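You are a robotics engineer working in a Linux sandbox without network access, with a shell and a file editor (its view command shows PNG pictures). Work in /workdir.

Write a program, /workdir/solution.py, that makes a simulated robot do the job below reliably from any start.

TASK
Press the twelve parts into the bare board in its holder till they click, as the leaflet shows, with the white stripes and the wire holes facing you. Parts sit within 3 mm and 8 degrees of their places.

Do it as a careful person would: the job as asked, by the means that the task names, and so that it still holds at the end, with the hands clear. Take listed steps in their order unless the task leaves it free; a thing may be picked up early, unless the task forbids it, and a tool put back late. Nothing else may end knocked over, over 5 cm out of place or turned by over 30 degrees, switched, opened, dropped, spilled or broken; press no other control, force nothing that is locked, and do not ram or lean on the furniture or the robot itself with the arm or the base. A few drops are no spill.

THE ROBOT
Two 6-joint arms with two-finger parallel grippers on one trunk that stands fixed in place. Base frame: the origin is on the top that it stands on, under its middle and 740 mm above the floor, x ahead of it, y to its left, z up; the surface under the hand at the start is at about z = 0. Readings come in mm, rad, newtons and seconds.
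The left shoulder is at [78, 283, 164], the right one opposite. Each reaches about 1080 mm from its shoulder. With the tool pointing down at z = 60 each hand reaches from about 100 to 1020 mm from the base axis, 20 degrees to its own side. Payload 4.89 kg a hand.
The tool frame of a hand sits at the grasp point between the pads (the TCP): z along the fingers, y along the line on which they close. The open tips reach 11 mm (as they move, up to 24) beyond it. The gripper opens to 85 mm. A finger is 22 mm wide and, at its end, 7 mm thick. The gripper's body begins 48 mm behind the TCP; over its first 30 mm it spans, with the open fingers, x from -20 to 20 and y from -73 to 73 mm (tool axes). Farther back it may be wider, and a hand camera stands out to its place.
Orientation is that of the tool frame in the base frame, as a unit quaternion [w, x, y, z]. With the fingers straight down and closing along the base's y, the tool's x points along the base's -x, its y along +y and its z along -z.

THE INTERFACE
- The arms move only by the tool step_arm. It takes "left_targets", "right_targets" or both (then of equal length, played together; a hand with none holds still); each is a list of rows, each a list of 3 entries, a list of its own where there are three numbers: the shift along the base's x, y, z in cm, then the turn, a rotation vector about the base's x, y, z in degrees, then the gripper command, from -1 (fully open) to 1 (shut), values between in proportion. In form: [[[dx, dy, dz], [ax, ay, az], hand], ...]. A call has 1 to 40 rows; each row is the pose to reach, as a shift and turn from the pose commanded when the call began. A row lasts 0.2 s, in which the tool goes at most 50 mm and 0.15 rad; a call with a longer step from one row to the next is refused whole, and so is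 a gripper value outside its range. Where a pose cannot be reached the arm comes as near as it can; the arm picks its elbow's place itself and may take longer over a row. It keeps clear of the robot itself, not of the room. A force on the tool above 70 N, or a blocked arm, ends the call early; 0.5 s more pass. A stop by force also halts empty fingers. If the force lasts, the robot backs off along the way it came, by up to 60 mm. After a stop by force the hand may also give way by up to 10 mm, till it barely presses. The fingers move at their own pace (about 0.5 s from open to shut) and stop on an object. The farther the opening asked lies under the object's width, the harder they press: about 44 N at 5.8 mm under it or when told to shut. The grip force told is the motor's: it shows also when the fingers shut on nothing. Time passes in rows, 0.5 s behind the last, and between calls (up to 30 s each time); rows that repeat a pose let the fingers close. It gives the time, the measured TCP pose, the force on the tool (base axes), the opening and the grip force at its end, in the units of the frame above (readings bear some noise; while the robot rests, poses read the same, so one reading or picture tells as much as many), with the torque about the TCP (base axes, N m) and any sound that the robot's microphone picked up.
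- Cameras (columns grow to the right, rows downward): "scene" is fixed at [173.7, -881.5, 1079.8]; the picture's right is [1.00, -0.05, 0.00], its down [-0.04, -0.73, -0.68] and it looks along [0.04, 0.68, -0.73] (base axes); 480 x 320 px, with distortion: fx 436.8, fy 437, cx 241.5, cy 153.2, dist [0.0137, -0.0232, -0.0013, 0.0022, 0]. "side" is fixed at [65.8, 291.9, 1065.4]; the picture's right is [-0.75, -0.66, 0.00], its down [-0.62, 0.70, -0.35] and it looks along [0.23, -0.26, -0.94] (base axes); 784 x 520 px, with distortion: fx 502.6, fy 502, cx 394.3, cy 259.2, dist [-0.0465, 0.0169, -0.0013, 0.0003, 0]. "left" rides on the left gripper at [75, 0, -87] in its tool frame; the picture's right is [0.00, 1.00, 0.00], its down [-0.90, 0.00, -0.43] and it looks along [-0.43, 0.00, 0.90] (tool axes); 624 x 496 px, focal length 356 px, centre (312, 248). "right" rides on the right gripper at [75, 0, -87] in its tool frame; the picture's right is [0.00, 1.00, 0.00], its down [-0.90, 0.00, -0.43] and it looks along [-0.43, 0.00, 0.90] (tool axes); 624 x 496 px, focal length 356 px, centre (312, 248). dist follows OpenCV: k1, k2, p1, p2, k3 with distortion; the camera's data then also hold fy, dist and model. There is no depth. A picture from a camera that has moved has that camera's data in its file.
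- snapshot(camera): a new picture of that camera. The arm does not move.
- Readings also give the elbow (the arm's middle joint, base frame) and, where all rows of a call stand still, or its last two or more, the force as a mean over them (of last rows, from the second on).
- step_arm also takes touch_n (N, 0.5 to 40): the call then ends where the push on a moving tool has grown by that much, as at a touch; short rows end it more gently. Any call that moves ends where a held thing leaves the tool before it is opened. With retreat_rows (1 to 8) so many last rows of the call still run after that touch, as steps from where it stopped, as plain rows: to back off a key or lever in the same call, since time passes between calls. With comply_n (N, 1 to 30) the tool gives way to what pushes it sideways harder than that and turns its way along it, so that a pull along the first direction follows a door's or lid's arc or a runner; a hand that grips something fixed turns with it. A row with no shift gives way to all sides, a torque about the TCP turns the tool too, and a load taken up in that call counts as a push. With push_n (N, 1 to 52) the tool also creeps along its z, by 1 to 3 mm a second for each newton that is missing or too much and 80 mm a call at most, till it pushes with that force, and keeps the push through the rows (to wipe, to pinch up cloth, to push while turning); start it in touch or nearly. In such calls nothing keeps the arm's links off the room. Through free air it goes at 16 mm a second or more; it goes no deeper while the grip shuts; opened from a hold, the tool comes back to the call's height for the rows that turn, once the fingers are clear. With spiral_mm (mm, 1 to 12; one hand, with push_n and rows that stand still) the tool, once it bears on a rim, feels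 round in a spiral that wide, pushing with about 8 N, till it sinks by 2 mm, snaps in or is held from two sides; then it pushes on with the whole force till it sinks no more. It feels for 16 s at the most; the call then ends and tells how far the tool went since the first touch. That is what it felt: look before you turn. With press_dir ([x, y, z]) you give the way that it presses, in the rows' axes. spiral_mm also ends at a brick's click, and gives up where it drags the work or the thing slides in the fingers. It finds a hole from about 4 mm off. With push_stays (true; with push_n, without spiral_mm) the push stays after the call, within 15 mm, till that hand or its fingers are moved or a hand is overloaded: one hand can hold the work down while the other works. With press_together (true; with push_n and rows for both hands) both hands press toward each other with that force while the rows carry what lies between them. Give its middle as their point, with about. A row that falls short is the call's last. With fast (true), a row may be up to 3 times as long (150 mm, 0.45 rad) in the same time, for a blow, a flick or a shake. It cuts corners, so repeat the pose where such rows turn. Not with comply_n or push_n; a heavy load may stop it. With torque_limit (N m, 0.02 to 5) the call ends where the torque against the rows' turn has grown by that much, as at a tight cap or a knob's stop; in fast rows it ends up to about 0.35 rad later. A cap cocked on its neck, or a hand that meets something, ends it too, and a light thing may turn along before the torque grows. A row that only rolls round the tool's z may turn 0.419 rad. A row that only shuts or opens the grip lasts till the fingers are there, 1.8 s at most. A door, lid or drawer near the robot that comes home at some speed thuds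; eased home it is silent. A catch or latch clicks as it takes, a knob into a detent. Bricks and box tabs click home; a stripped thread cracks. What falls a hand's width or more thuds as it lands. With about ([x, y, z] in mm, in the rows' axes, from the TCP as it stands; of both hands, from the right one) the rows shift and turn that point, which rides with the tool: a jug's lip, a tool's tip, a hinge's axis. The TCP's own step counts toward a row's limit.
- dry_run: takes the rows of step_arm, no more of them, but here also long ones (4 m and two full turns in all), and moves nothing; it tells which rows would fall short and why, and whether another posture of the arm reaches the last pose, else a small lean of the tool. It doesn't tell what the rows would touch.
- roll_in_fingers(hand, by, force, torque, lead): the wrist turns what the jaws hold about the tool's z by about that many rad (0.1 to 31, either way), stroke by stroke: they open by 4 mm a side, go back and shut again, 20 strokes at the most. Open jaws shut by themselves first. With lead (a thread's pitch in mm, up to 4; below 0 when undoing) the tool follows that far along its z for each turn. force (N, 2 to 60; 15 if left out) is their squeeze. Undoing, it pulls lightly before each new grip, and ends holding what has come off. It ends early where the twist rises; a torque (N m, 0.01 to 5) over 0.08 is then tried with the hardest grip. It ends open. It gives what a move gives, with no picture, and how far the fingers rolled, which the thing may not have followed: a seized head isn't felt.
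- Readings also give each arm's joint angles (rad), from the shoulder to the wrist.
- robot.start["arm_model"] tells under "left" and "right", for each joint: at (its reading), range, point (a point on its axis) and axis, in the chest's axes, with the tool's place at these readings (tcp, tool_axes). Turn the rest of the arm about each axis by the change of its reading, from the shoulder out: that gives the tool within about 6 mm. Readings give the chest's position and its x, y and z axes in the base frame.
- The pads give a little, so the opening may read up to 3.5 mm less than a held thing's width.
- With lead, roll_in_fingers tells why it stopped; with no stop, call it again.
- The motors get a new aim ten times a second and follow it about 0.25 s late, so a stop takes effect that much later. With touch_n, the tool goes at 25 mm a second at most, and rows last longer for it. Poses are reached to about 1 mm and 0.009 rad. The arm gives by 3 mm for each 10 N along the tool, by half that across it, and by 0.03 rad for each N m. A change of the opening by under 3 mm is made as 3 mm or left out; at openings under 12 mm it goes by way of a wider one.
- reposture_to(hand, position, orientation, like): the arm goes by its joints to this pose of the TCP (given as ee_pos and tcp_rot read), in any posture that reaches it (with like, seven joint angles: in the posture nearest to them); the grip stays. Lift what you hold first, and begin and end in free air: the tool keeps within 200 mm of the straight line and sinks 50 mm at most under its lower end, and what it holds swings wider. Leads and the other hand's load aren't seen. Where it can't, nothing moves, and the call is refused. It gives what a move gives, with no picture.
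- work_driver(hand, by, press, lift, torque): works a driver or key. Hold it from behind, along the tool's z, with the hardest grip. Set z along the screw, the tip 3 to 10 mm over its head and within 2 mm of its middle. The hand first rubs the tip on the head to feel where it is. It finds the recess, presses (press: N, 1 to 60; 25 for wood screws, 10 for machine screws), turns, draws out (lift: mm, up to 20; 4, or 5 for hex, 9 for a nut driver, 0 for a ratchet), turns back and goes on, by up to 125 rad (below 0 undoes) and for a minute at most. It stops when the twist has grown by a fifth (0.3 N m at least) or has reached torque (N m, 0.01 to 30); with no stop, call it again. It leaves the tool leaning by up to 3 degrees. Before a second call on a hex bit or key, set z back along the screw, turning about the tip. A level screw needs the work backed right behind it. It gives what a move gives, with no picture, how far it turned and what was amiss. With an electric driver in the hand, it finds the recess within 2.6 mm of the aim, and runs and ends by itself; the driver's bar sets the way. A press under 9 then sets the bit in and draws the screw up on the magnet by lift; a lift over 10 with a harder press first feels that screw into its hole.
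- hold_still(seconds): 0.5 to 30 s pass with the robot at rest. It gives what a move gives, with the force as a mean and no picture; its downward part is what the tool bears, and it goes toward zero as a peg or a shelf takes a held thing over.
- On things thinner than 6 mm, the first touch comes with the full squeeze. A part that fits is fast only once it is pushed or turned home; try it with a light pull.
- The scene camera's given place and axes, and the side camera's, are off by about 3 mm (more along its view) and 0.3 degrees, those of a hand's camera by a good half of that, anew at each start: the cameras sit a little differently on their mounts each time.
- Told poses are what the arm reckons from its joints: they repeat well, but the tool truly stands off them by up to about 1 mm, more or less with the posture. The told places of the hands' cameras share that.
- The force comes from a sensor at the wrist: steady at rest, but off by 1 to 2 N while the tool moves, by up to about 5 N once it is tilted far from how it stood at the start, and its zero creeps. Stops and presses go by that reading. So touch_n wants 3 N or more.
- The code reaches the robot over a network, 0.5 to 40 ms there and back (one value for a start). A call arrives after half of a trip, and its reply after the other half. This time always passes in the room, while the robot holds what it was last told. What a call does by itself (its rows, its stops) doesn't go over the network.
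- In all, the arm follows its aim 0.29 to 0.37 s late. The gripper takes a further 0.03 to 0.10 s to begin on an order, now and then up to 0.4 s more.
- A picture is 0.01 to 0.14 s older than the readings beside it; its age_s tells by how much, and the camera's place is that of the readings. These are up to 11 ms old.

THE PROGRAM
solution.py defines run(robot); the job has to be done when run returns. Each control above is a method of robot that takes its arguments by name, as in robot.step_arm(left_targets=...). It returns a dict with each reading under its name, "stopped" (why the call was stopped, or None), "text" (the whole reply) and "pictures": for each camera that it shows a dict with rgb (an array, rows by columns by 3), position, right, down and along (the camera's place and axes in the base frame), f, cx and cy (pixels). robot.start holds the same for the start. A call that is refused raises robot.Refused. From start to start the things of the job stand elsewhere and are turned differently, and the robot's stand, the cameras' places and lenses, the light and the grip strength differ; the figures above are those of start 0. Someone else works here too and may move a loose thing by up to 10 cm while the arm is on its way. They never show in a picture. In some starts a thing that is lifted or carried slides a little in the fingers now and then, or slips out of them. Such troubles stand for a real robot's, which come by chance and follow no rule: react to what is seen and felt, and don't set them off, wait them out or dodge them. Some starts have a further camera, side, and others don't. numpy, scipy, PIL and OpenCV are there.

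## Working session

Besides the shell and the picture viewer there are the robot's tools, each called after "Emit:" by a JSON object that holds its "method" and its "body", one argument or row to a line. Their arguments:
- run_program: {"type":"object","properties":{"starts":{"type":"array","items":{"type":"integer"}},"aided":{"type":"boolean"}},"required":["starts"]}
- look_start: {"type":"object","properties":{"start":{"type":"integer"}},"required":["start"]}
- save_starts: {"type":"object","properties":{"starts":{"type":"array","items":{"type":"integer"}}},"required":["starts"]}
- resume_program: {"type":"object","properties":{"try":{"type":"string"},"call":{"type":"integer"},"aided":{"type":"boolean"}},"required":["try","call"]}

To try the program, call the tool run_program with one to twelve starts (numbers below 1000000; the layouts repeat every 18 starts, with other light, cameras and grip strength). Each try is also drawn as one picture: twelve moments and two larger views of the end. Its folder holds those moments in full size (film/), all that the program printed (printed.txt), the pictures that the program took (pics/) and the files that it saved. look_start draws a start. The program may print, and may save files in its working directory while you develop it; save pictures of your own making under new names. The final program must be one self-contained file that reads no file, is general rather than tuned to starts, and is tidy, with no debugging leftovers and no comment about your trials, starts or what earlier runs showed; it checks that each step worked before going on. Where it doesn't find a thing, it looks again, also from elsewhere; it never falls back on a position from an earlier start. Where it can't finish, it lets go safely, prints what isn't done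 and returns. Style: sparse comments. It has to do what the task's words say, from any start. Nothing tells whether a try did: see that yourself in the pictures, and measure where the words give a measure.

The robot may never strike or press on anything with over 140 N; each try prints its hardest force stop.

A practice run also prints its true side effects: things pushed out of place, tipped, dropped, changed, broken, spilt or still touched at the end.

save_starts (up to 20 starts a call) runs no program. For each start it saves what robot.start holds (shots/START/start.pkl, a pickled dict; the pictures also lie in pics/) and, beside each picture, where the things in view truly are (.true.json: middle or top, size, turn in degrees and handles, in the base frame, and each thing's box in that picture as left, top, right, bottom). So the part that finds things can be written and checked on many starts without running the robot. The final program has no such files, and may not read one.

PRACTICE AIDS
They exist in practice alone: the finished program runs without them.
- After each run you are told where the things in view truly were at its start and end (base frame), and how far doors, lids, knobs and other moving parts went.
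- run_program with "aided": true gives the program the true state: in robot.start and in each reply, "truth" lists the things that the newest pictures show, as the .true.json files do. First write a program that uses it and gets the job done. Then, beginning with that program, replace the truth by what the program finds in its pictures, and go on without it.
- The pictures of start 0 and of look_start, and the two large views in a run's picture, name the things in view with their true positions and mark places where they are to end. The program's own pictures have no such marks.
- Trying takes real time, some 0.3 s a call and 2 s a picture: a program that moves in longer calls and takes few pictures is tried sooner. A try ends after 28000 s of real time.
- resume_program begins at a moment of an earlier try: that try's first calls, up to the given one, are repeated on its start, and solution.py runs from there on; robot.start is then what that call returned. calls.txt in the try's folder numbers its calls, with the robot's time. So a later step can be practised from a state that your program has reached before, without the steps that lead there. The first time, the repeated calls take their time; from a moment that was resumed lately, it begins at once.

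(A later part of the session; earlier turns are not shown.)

```bash
cd /workdir; python3 -c "
import pickle, numpy as np
for i in range(18):
    d=pickle.load(open(f'shots/{i}/start.pkl','rb'))
    m=d['arm_model']
    print(i, m['left']['point'][0], m['right']['point'][0], d['left_joint angles'], d['right_joint angles'], d['left_tcp_rot'], d['right_tcp_rot'], d['pictures']['left']['f'], d['pictures']['right']['f'],d['pictures']['scene']['position'])
"; python3 -c "
import cv2, numpy as np
ims=[cv2.imread(f'shots/{i}/pics/000_scene.png') for i in range(18)]
cv2.imwrite('tmp/a.png',np.vstack([np.hstack(ims[r*4:r*4+4]) for r in range(3)]))
"
```

```text
0 [60.0, 420.0, 0.0] [60.0, -420.0, 0.0] [-0.131, -0.087, 0.0, 1.726, 1.639, 1.571, -0.131] [0.197, 0.03, 0.0, 1.621, 1.653, 1.569, 0.199] [0.0, 0.0, 1.0, 0.0] [0.0, 0.001, 1.0, 0.001] 355.6 355.6 [ 173.7 -881.5 1079.8]
1 [60.0, 420.0, 0.0] [60.0, -420.0, 0.0] [0.363, 0.206, 0.0, 1.396, 1.602, 1.573, 0.363] [-0.351, -0.288, 0.0, 2.039, 1.751, 1.571, -0.351] [0.0, 0.0, 1.0, 0.001] [-0.001, 0.0, 1.0, 0.0] 355.6 355.6 [ -453.7 -1382.3   993.5]
2 [60.0, 420.0, 0.0] [60.0, -420.0, 0.0] [0.236, 0.068, 0.0, 1.51, 1.576, 1.571, 0.236] [0.052, 0.131, 0.0, 1.459, 1.592, 1.571, 0.052] [-0.001, 0.0, 1.0, 0.0] [0.0, 0.0, 1.0, 0.0] 355.6 355.6 [-99.8  -6.1 841.8]
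3 [60.0, 420.0, 0.0] [60.0, -420.0, 0.0] [-0.138, -0.169, 0.0, 1.84, 1.669, 1.571, -0.138] [0.286, 0.145, 0.0, 1.649, 1.796, 1.571, 0.288] [0.0, 0.0, 1.0, -0.001] [0.001, 0.0, 1.0, 0.0] 355.6 355.6 [ 567.  -756.3  655.4]
4 [60.0, 420.0, 0.0] [60.0, -420.0, 0.0] [-0.19, 0.197, 0.0, 1.457, 1.655, 1.571, -0.192] [0.271, 0.106, 0.0, 1.471, 1.58, 1.569, 0.272] [0.0, 0.0, 1.0, 0.0] [0.001, 0.001, 1.0, 0.001] 355.6 355.6 [ 161.2 -806.4  654.4]
5 [60.0, 420.0, 0.0] [60.0, -420.0, 0.0] [0.138, -0.021, 0.0, 1.747, 1.723, 1.571, 0.14] [0.278, 0.12, 0.0, 1.576, 1.695, 1.569, 0.278] [-0.001, -0.001, 1.0, 0.0] [-0.001, 0.0, 1.0, 0.001] 355.6 355.6 [  15.  -755.   684.7]
6 [60.0, 420.0, 0.0] [60.0, -420.0, 0.0] [-1.761, -0.686, 0.0, 2.059, 1.374, 1.571, -1.761] [0.487, 0.353, 0.0, 1.265, 1.618, 1.571, 0.485] [0.0, 0.0, 1.0, -0.001] [0.0, -0.001, 1.0, 0.0] 355.6 355.6 [-103.5    9.6  839.2]
7 [60.0, 420.0, 0.0] [60.0, -420.0, 0.0] [-0.511, -0.323, 0.0, 2.063, 1.737, 1.571, -0.513] [0.656, 0.061, 0.0, 1.515, 1.576, 1.571, 0.656] [-0.001, 0.0, 1.0, -0.001] [0.0, 0.0, 1.0, 0.0] 355.6 355.6 [507.9 685.  805.2]
8 [60.0, 420.0, 0.0] [60.0, -420.0, 0.0] [-0.199, 0.192, 0.0, 1.424, 1.616, 1.571, -0.197] [0.258, 0.119, 0.0, 1.689, 1.81, 1.571, 0.255] [0.0, 0.0, 1.0, 0.0] [0.002, -0.002, 1.0, 0.0] 355.6 355.6 [  38.3 -719.3  716.2]
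9 [60.0, 420.0, 0.0] [60.0, -420.0, 0.0] [0.4, 0.248, 0.0, 1.306, 1.555, 1.571, 0.4] [-0.009, -0.166, 0.0, 1.841, 1.674, 1.571, -0.009] [0.0, -0.001, 1.0, 0.0] [0.0, 0.0, 1.0, 0.0] 355.6 355.6 [-506.2 -804.5  940.5]
10 [60.0, 420.0, 0.0] [60.0, -420.0, 0.0] [-0.693, -0.559, 0.0, 2.056, 1.497, 1.571, -0.693] [0.707, 0.124, 0.0, 1.518, 1.644, 1.571, 0.709] [0.0, 0.0, 1.0, 0.0] [0.001, 0.001, 1.0, 0.0] 355.6 355.6 [  50.2 -681.4  639.1]
11 [60.0, 420.0, 0.0] [60.0, -420.0, 0.0] [0.646, 0.311, 0.0, 1.438, 1.751, 1.571, 0.646] [-1.543, 0.017, 0.0, 1.606, 1.623, 1.571, -1.543] [0.0, -0.001, 1.0, 0.0] [0.0, 0.0, 1.0, 0.0] 355.6 355.6 [  586.6 -1065.8   879.2]
12 [60.0, 420.0, 0.0] [60.0, -420.0, 0.0] [-0.208, 0.188, 0.0, 1.564, 1.752, 1.569, -0.208] [0.211, 0.044, 0.0, 1.546, 1.588, 1.569, 0.211] [0.0, 0.0, 1.0, -0.001] [-0.001, 0.0, 1.0, 0.0] 355.6 355.6 [-91.7  -3.2 849.4]
13 [60.0, 420.0, 0.0] [60.0, -420.0, 0.0] [-0.625, -0.485, 0.0, 2.103, 1.618, 1.571, -0.625] [0.44, 0.295, 0.0, 1.278, 1.574, 1.569, 0.44] [0.0, 0.0, 1.0, 0.0] [0.0, 0.001, 1.0, 0.001] 355.6 355.6 [ 432.7 -644.8  730.9]
14 [60.0, 420.0, 0.0] [60.0, -420.0, 0.0] [-0.398, -0.236, 0.0, 1.995, 1.759, 1.571, -0.398] [0.504, 0.372, 0.0, 1.208, 1.58, 1.571, 0.504] [0.0, 0.0, 1.0, 0.0] [0.001, 0.0, 1.0, 0.0] 355.6 355.6 [-279.7 -679.8 1044.6]
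15 [60.0, 420.0, 0.0] [60.0, -420.0, 0.0] [-0.026, -0.028, 0.0, 1.806, 1.78, 1.571, -0.024] [0.176, 0.024, 0.0, 1.742, 1.766, 1.571, 0.176] [0.0, -0.001, 1.0, 0.0] [-0.001, -0.001, 1.0, 0.0] 355.6 355.6 [ 444.6 -731.5 1223.7]
16 [60.0, 420.0, 0.0] [60.0, -420.0, 0.0] [-1.155, -0.187, 0.0, 1.763, 1.576, 1.571, -1.157] [0.408, 0.258, 0.0, 1.374, 1.634, 1.569, 0.407] [0.0, 0.0, 1.0, 0.0] [0.001, -0.001, 1.0, 0.001] 355.6 355.6 [-97.9   2.1 843.2]
17 [60.0, 420.0, 0.0] [60.0, -420.0, 0.0] [-1.621, -0.272, 0.0, 1.801, 1.529, 1.571, -1.621] [0.574, 0.229, 0.0, 1.543, 1.772, 1.571, 0.574] [0.0, 0.0, 1.0, 0.0] [0.0, 0.0, 1.0, 0.0] 355.6 355.6 [ 625.8  682.1 1014.8]
```

View /workdir/tmp/a.png

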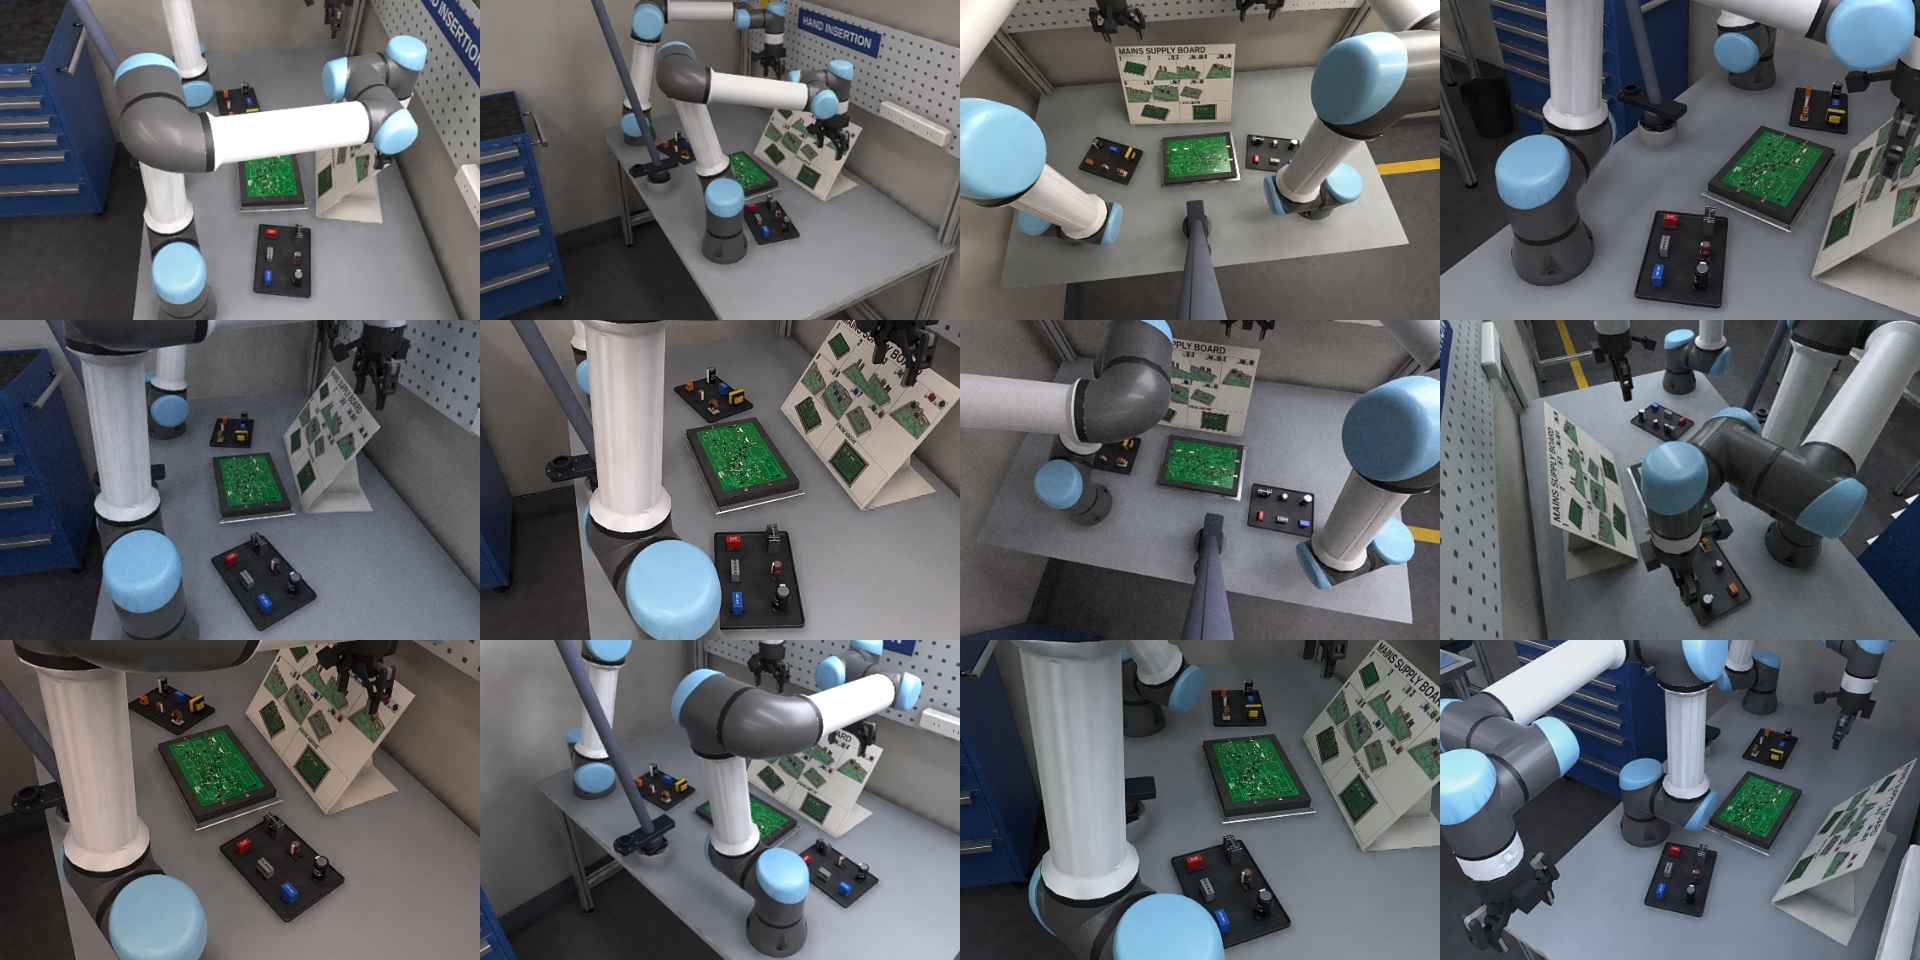

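```bash
cd /workdir; mkdir -p dev; cat > dev/base.py <<'EOF'
import numpy as np, pickle, cv2
from scipy.spatial.transform import Rotation as Rot
np.set_printoptions(precision=2, suppress=True, linewidth=160)
DOWN = Rot.from_quat([0, 1, 0, 0])
CAM = np.array([75., 0, -87])

def rot(q):
    return Rot.from_quat([q[1], q[2], q[3], q[0]])

def down(yaw=0, pitch=0):
    return Rot.from_euler('z', yaw, degrees=True) * Rot.from_euler('y', -pitch, degrees=True) * DOWN

class Bot:
    def __init__(s, robot):
        s.robot = robot; s.r = robot.start; s.g = {'left': -1, 'right': -1}; s.log = []
        s.cmd = {h: s.pose(h) for h in s.g}
    def pose(s, h):
        return np.array(s.r[h + '_ee_pos'], float), rot(s.r[h + '_tcp_rot'])
    def step(s, h, rows, **kw):
        s.r = s.robot.step_arm(**{h + '_targets': rows}, **kw)
        extra = [l for l in s.r['text'].split('\n') if not l.startswith(('left_', 'right_', 'chest', 'time_s')) and 'joints allow' not in l]
        if extra or s.r['stopped']: print('  !!', s.r['stopped'], extra)
        return extra
    def move(s, h, p, R, g=None, v=40, hold=2, **kw):
        if g is not None: s.g[h] = g
        p0, R0 = s.cmd[h]
        d = np.array(p, float) - p0; rv = (R * R0.inv()).as_rotvec()
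        n = int(max(np.linalg.norm(d) / v, np.linalg.norm(rv) / 0.14)) + 1
        rows = [[list(d * (i + 1) / n / 10), list(np.degrees(rv) * (i + 1) / n), s.g[h]] for i in range(n)]
        rows += [rows[-1]] * hold
        ex = s.step(h, rows, **kw)
        s.cmd[h] = (np.array(p, float), R)
        if s.r['stopped'] or any('reach' in l for l in ex) or 'push_n' in kw: s.cmd[h] = s.pose(h)
    def err(s, h):
        p, R = s.pose(h)
        return p - s.cmd[h][0], np.degrees((R * s.cmd[h][1].inv()).as_rotvec())
    def snap(s, h, tag=''):
        o = s.robot.snapshot(camera=h)
        s.log.append(dict(tag=tag, hand=h, pic=o['pictures'][h], read={k: v for k, v in s.r.items() if k not in ('pictures', 'text')}, truth=o.get('truth')))
        return o['pictures'][h]
    def aim(s, h, pt, dist, yaw, pitch, tag=''):
        R = down(yaw, pitch - 25.4)
        ax = R.apply([-0.43, 0, 0.903])
        s.move(h, np.array(pt) - ax * dist - R.apply(CAM), R)
        print(h, tag, 'err', *s.err(h))
        return s.snap(h, tag)
    def save(s):
        pickle.dump(s.log, open('log.pkl', 'wb'))
EOF
cat > dev/e1.py <<'EOF'
def run(robot):
    b = Bot(robot)
    b.move('left', [400, 400, 350], DOWN)
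    b.move('right', [330, -190, 330], DOWN)
    c = np.array([305, 15, 40.])
    for yaw, pitch, dist in [(0,0,260),(0,25,260),(45,25,260),(90,25,260),(90,0,260),(0,25,200),(-45,25,260),(-90,25,260),(-90,0,260),(0,45,240)]:
        b.aim('right', c + down(yaw).apply([-25,0,0]), dist, yaw, pitch, 'board')
    p = np.array([330., 0, 120])
    b.move('right', p, DOWN); print(*b.err('right'))
    for d in [(0,0,0),(0,0,0),(.3,0,0),(.3,0,0),(.3,0,0),(-.3,0,0),(-.3,0,0),(-.3,0,0),(0,.3,0),(0,.3,0),(0,-.3,0),(0,-.3,0),(0,0,-10),(0,0,-10),(0,0,10),(5,0,0),(-5,0,0),(0,5,0),(0,-5,0)]:
        p = p + d
        b.move('right', p, DOWN); print(d, *b.err('right'))
    b.move('right', [330, -190, 250], DOWN)
    c = np.array([319, -293, 25.])
    for yaw, pitch, dist in [(-9,0,220),(-9,30,200),(81,35,200),(81,0,200),(36,40,200)]:
        b.aim('right', c + down(yaw).apply([-25,0,0]), dist, yaw, pitch, 'rtray')
    b.move('right', [400, -400, 300], DOWN)
    b.move('left', [350, 200, 300], DOWN)
    c = np.array([305, 15, 40.])
    for yaw, pitch, dist in [(0,0,260),(0,25,260),(45,25,260),(90,25,260),(0,25,200),(-45,25,260),(-90,25,260)]:
        b.aim('left', c + down(yaw).apply([-25,0,0]), dist, yaw, pitch, 'board')
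    b.save()
EOF
cat dev/base.py dev/e1.py > solution.py
```

```text
(no output)
```

Emit:
{"method": "run_program", "body": {
  "starts": [0],
  "aided": true
}}

```text
start 0: the program ran to its end; ended at 86 s after 69 calls; force stops 0; side effects: none; picture: runs/003_start0/film.png
truly, at the start (base frame, mm): black capacitor middle [261.0, 409.0, 31.0], turned -83.0 degrees; black capacitor middle [346.0, -366.0, 31.0], turned 171.0 degrees; yellow transformer middle [277.0, 274.0, 27.0], turned 7.0 degrees; heat sink middle [368.0, -232.0, 28.0], turned -99.0 degrees; copper choke middle [202.0, 265.0, 26.0], turned -83.0 degrees; red film capacitor middle [293.0, -220.0, 19.0], turned -9.0 degrees; brown capacitor middle [194.0, 332.0, 23.0], turned 7.0 degrees; brown capacitor middle [357.0, -299.0, 23.0], turned -99.0 degrees; blue relay middle [269.0, 342.0, 21.0], turned -83.0 degrees; blue relay middle [271.0, -354.0, 21.0], turned -99.0 degrees; orange terminal block middle [185.0, 400.0, 20.0], turned -83.0 degrees; grey terminal block middle [282.0, -287.0, 20.0], turned -99.0 degrees; leaflet middle [563.0, 30.0, 133.0], turned -99.0 degrees; right parts tray middle [319.0, -293.0, 6.0], turned -99.0 degrees; left parts tray middle [231.0, 337.0, 6.0], turned -83.0 degrees
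truly, at the end (base frame, mm): black capacitor middle [261.0, 409.0, 31.0], turned -83.0 degrees; black capacitor middle [346.0, -366.0, 31.0], turned 171.0 degrees; yellow transformer middle [277.0, 274.0, 27.0], turned 7.0 degrees; heat sink middle [368.0, -232.0, 28.0], turned -99.0 degrees; copper choke middle [202.0, 265.0, 26.0], turned -83.0 degrees; red film capacitor middle [293.0, -220.0, 19.0], turned -9.0 degrees; brown capacitor middle [194.0, 332.0, 23.0], turned 7.0 degrees; brown capacitor middle [357.0, -299.0, 23.0], turned -99.0 degrees; blue relay middle [269.0, 342.0, 21.0], turned -83.0 degrees; blue relay middle [271.0, -354.0, 21.0], turned -99.0 degrees; orange terminal block middle [185.0, 400.0, 20.0], turned -83.0 degrees; grey terminal block middle [282.0, -287.0, 20.0], turned -99.0 degrees; leaflet middle [563.0, 30.0, 133.0], turned -99.0 degrees; right parts tray middle [319.0, -293.0, 6.0], turned -99.0 degrees; left parts tray middle [231.0, 337.0, 6.0], turned -83.0 degrees
right board err [-0.55 -0.1  -0.28] [0.   0.01 0.  ]
right board err [ 0.17 -0.2   0.17] [0.   0.06 0.  ]
right board err [ 0.11 -0.19  0.07] [0.06 0.25 0.03]
right board err [ 0.   -0.03 -0.23] [-0.   -0.08  0.08]
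right board err [-0.5   0.05 -0.18] [-0.   -0.08  0.02]
right board err [ 0.05 -0.3   0.03] [-0.34  0.06 -0.11]
right board err [-0.09  0.09  0.67] [-0.15  0.03  0.08]
right board err [-0.2  -0.07  0.37] [-0.08  0.16  0.16]
right board err [0.1  0.45 0.02] [ 0.   -0.24 -0.05]
right board err [-0.42 -0.6  -0.04] [ 0.06  0.02 -0.34]
[ 0.1 -0.1  0.5] [ 0.23 -0.11  0.  ]
(0, 0, 0) [ 0.1 -0.1  0.6] [ 0.23 -0.23 -0.11]
(0, 0, 0) [ 0.1 -0.1  0.6] [ 0.23 -0.23 -0.11]
(0.3, 0, 0) [-0.2 -0.1  0.6] [ 0.23 -0.23 -0.11]
(0.3, 0, 0) [-0.5 -0.1  0.6] [ 0.23 -0.23 -0.11]
(0.3, 0, 0) [ 0.3 -0.4  0.2] [ 0.23 -0.23 -0.11]
(-0.3, 0, 0) [ 0.5 -0.4  0.2] [ 0.23 -0.23 -0.11]
(-0.3, 0, 0) [-0.5 -0.3  0.5] [ 0.23 -0.23 -0.11]
(-0.3, 0, 0) [-0.2 -0.3  0.5] [ 0.23 -0.23 -0.11]
(0, 0.3, 0) [-0.1 -0.6  0.5] [ 0.23 -0.23 -0.11]
(0, 0.3, 0) [0.1 0.  0.7] [ 0.23 -0.23 -0.11]
(0, -0.3, 0) [0.1 0.3 0.7] [ 0.23 -0.23 -0.11]
(0, -0.3, 0) [-0.4 -0.3  0.4] [ 0.23 -0.23 -0.11]
(0, 0, -10) [ 0.1 -0.1  0.3] [ 0.11  0.   -0.11]
(0, 0, -10) [0.  0.2 0.2] [ 0.11  0.   -0.11]
(0, 0, 10) [-0.2 -0.1 -0.1] [ 0.11  0.   -0.11]
(5, 0, 0) [-0.1 -0.6 -0.1] [ 0.11  0.   -0.11]
(-5, 0, 0) [-0.1 -0.2 -0.1] [ 0.11  0.   -0.11]
(0, 5, 0) [ 0.4  0.  -0.1] [ 0.11  0.   -0.11]
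(0, -5, 0) [ 0.  -0.2  0. ] [ 0.11  0.   -0.11]
right rtray err [ 0.09 -0.07 -0.17] [ 0.09 -0.04  0.05]
right rtray err [ 0.35 -0.18 -0.02] [-0.2   0.13  0.04]
right rtray err [-0.27 -0.36  0.15] [-0.18 -0.2  -0.05]
right rtray err [0.06 0.37 0.23] [-0.2  -0.35  0.02]
right rtray err [ 0.17  0.03 -0.2 ] [-0.22 -0.22  0.14]
left board err [-0.25 -0.4  -0.08] [0.14 0.01 0.09]
left board err [-0.13 -0.1   0.17] [-0.23  0.17  0.23]
left board err [-0.49 -0.29 -0.13] [-0.21  0.01  0.18]
left board err [ 0.    0.27 -0.03] [-0.09  0.    0.16]
left board err [ 0.15 -0.4  -0.37] [-0.    0.06 -0.23]
left board err [-0.49  0.49  0.07] [-0.24 -0.18 -0.13]
left board err [-0.2   0.03 -0.43] [ 0.    0.08 -0.08]
```

```bash
cd /workdir; ls runs/003_start0; cat > dev/vis.py <<'EOF'
import numpy as np, cv2, pickle
from scipy.spatial.transform import Rotation as Rot
np.set_printoptions(precision=2, suppress=True, linewidth=160)
def camR(p): 
    M=np.array([p['right'],p['down'],p['along']]).T
    return Rot.from_matrix(M).as_matrix()
def proj(p,X,R=None,t=None):
    R=camR(p) if R is None else R; t=p['position'] if t is None else t
    c=(np.asarray(X,float)-t)@R
    return c[...,:2]/c[...,2:]*p['f']+[p['cx'],p['cy']]
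def rectify(p,c,z,half,res,yaw=0):
    u=np.arange(-half[0],half[0],res); v=np.arange(half[1],-half[1],-res)
    U,V=np.meshgrid(u,v); a=np.radians(yaw-90)
    X=np.stack([c[0]+U*np.cos(a)-V*np.sin(a),c[1]+U*np.sin(a)+V*np.cos(a),U*0+z],-1)
    q=proj(p,X).astype(np.float32)
    return cv2.remap(p['rgb'],q[...,0],q[...,1],cv2.INTER_CUBIC)
def save(n,im): cv2.imwrite('/workdir/tmp/'+n+'.png',im[...,::-1] if im.ndim==3 else im)
def grid(ims,n):
    ims=list(ims)
    while len(ims)%n: ims.append(ims[0]*0)
    return np.vstack([np.hstack(ims[i:i+n]) for i in range(0,len(ims),n)])
EOF
cat > tmp/t.py <<'EOF'
import sys; sys.path.insert(0,'dev')
from vis import *
L=pickle.load(open('runs/003_start0/log.pkl','rb'))
B=[l['pic'] for l in L if l['tag']=='board']
for z in range(30,56,2):
    a=[cv2.GaussianBlur(rectify(B[i],(305,15),z,(60,60),0.5)[...,0],(0,0),1).astype(float) for i in (3,7)]
    a=[x-cv2.GaussianBlur(x,(0,0),5) for x in a]
    print(z,np.corrcoef(a[0].ravel(),a[1].ravel())[0,1])
save('a',grid([rectify(B[i],(305,15),42,(150,110),0.5) for i in (0,1,2,3,4,5,6,7,9)],3))
EOF
python3 tmp/t.py
```

```text
calls.txt
film
film.png
log.pkl
pics
printed.txt
solution.py
30 0.1468437525065868
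32 0.23887896765977396
34 0.544736710096124
36 0.377195947342061
38 0.20359276140390564
40 0.10596627995395871
42 0.08641025814787746
44 0.07169584189924369
46 0.06566696959316988
48 0.05558102564611411
50 0.05166931632753379
52 0.056181586041012366
54 0.045477667539565766
```

View /workdir/tmp/a.png

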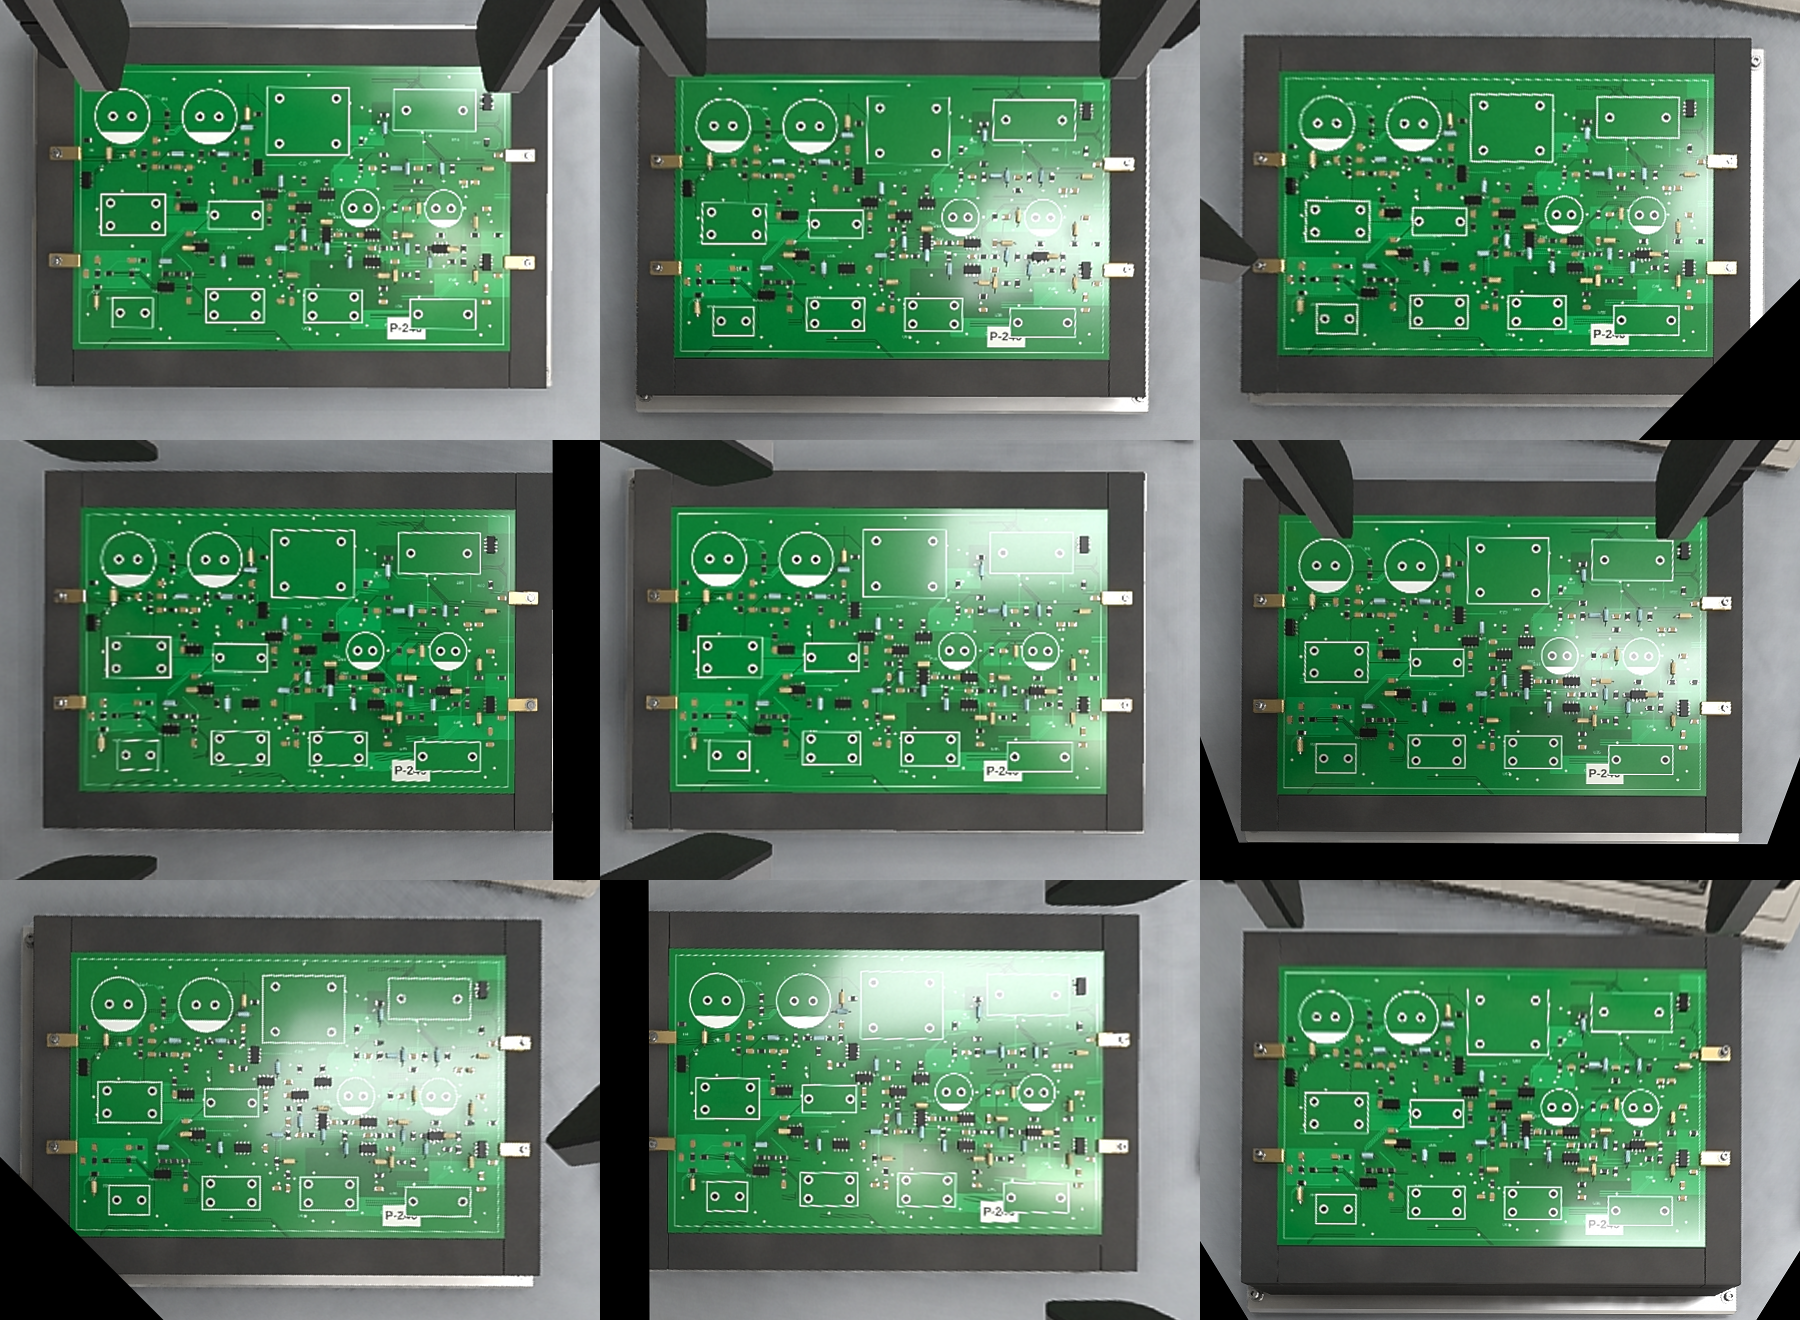

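```bash
cd /workdir; cat > tmp/t.py <<'EOF'
import sys; sys.path.insert(0,'dev')
from vis import *
from scipy.optimize import least_squares
from scipy import ndimage as ni
L=pickle.load(open('runs/003_start0/log.pkl','rb'))
B=[l for l in L if l['tag']=='board']
px=[(114,116),(132,116),(201,117),(218,117),(279,98),(336,98),(279,144),(336,144),(407,110),(461,110),(110,204),(154,204),(110,225),(154,225),(214,215),(256,215),(353,209),(367,209),(436,208),(450,208),(120,313),(144,313),(214,296),(255,296),(214,315),(255,315),(311,297),(352,297),(311,315),(352,315),(418,314),(468,314)]
p=B[0]['pic']
X=np.array([[15+150-0.5*u,305+110-0.5*v] for u,v in px])[:,::-1]
X=np.c_[X,np.full(len(X),42.)]
X=p['position']+(X-p['position'])*(34.5-p['position'][2])/(42-p['position'][2])
res=0.2
g=np.arange(-14,15)*res; rr=np.hypot(*np.meshgrid(g,g))
T=cv2.GaussianBlur(np.where(rr<1.3,0,np.where(rr<2.2,1,0.3)).astype(np.float32),(0,0),1.7)
def det(p,x):
    im=rectify(p,x,x[2],(6.01,6.01),res).astype(np.float32)
    gr=im[...,0]*.5+im[...,2]*.3+im[...,1]*.2
    m=cv2.matchTemplate(gr,T,cv2.TM_CCOEFF_NORMED)
    j,i=np.unravel_index(m.argmax(),m.shape)
    if not(0<i<m.shape[1]-1 and 0<j<m.shape[0]-1) or m[j,i]<0.6: return None
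    di=.5*(m[j,i-1]-m[j,i+1])/(m[j,i-1]-2*m[j,i]+m[j,i+1]); dj=.5*(m[j-1,i]-m[j+1,i])/(m[j-1,i]-2*m[j,i]+m[j+1,i])
    u=-6.01+(i+di+14)*res; v=6.01-(j+dj+14)*res
    return proj(p,x+[v,-u,0]),m[j,i]
obs=[]
for k,l in enumerate(B):
    o=[(k,i,*d[0],d[1]) for i,x in enumerate(X) if (d:=det(l['pic'],x))]
    print(k,len(o),np.mean([a[-1] for a in o]))
    obs+=o
obs=np.array(obs)
def cams(v):
    out=[]
    for k,l in enumerate(B):
        e=v[k*6:k*6+6]; R=camR(l['pic'])
        out.append((R@Rot.from_rotvec(e[3:]/300).as_matrix(),l['pic']['position']+R@e[:3]))
    return out
n=len(B)
def f(v):
    P=np.c_[v[:64].reshape(-1,2),np.full(32,v[64])]
    he=v[65:77].reshape(2,6); e=v[77:].reshape(n,6)
    C=cams((e+np.array([he[int(l['hand']=='left')] for l in B])).ravel())
    r=[]
    for k,l in enumerate(B):
        o=obs[obs[:,0]==k]
        r.append((proj(l['pic'],P[o[:,1].astype(int)],*C[k])-o[:,2:4]).ravel()/0.2)
    return np.concatenate(r+[e.ravel()/0.4,he.ravel()/3])
s=least_squares(f,np.r_[X[:,:2].ravel(),34.5,np.zeros(12+6*n)],loss='soft_l1')
v=s.x; print('z',v[64]); print(v[65:77].reshape(2,6)); print(v[77:].reshape(n,6)); print('rms px',np.median(abs(s.fun[:2*len(obs)]))*.2*1.5)
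P=v[:64].reshape(-1,2); 
UV=np.c_[-P[:,1],P[:,0]]
groups=[(0,1),(2,3),(4,5,6,7),(8,9),(10,11,12,13),(14,15),(16,17),(18,19),(20,21),(22,23,24,25),(26,27,28,29),(30,31)]
d=np.sum([UV[g[i+1]]-UV[g[i]] for g in groups for i in range(0,len(g),2)],0); a=np.arctan2(d[1],d[0]); print('yaw',np.degrees(a))
UV=(UV-UV.mean(0))@np.array([[np.cos(a),-np.sin(a)],[np.sin(a),np.cos(a)]])
print(P.mean(0))
for g in groups:
    c=UV[list(g)].mean(0); print(c,(UV[list(g)]-c).ravel())
C=cams((v[77:].reshape(n,6)+np.array([v[65:77].reshape(2,6)[int(l['hand']=='left')] for l in B])).ravel())
ims=[]
for k,l in enumerate(B):
    p=dict(l['pic']); R,t=C[k]; p.update(position=t,right=R[:,0],down=R[:,1],along=R[:,2])
    ims.append(rectify(p,P.mean(0),v[64],(140,100),0.15,np.degrees(a)))
save('a',np.median(ims,0).astype(np.uint8))
EOF
python3 tmp/t.py
```

```text
0 32 0.93900305
1 32 0.9347491
2 32 0.9300082
3 32 0.9294501
4 32 0.9381455
5 32 0.94599676
6 32 0.9388272
7 32 0.93164295
8 32 0.9382571
9 28 0.9284835
10 32 0.9367
11 4 0.9310517
12 6 0.94659084
13 32 0.9297644
14 12 0.9407423
15 21 0.9380151
16 29 0.93115216
z 31.562404302641113
[[ 0.48 -1.31 -2.36 -0.83 -0.07 -1.31]
 [-0.42  1.09 -2.   -0.52 -0.06  0.39]]
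[[-0.07 -0.06  0.29  0.08 -0.05  0.05]
 [ 0.02 -0.09 -0.17 -0.06  0.02 -0.01]
 [ 0.08 -0.12 -0.07  0.13  0.08 -0.02]
 [ 0.13  0.03  0.16  0.19  0.03  0.02]
 [ 0.11  0.16  0.22 -0.01  0.06  0.05]
 [ 0.14 -0.21 -0.18  0.   -0.06  0.01]
 [-0.12 -0.01 -0.09 -0.09 -0.01 -0.03]
 [-0.11  0.03 -0.06 -0.11  0.05 -0.04]
 [-0.14  0.11  0.11 -0.01 -0.11  0.09]
 [-0.03  0.12 -0.19 -0.11 -0.   -0.17]
 [-0.09 -0.18 -0.12  0.08 -0.09  0.1 ]
 [ 0.02  0.12  0.11 -0.13  0.03  0.01]
 [-0.41  0.05 -0.   -0.04 -0.23 -0.14]
 [-0.39 -0.25  0.02  0.23 -0.25 -0.06]
 [ 0.12  0.18  0.07 -0.13 -0.01 -0.08]
 [ 0.31  0.15  0.04 -0.1   0.41  0.04]
 [ 0.35 -0.08 -0.16  0.1   0.22  0.13]]
rms px 0.03813196644609462
yaw -0.06200019357028231
[304.11  28.55]
[-80.27  53.18] [-4.96  0.    4.96 -0.  ]
[-34.65  53.18] [-4.96 -0.01  4.96  0.01]
[16.92 51.18] [-14.88  11.87  14.88  11.86 -14.87 -11.87  14.87 -11.87]
[83.33 57.12] [-14.86   0.    14.86  -0.  ]
[-74.32   1.73] [-11.91   5.94  11.91   5.93 -11.91  -5.94  11.91  -5.93]
[-20.76   1.73] [-10.86   0.01  10.86  -0.01]
[44.69  5.69] [-3.97 -0.    3.97  0.  ]
[88.29  5.69] [-3.96  0.    3.96 -0.  ]
[-74.31 -49.74] [-6.52 -0.    6.52  0.  ]
[-20.74 -45.76] [-10.91   4.95  10.91   4.94 -10.91  -4.94  10.92  -4.95]
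[ 30.82 -45.74] [-10.9    4.94  10.9    4.94 -10.9   -4.94  10.9   -4.94]
[ 88.3  -49.67] [-13.09  -0.01  13.09   0.01]
```

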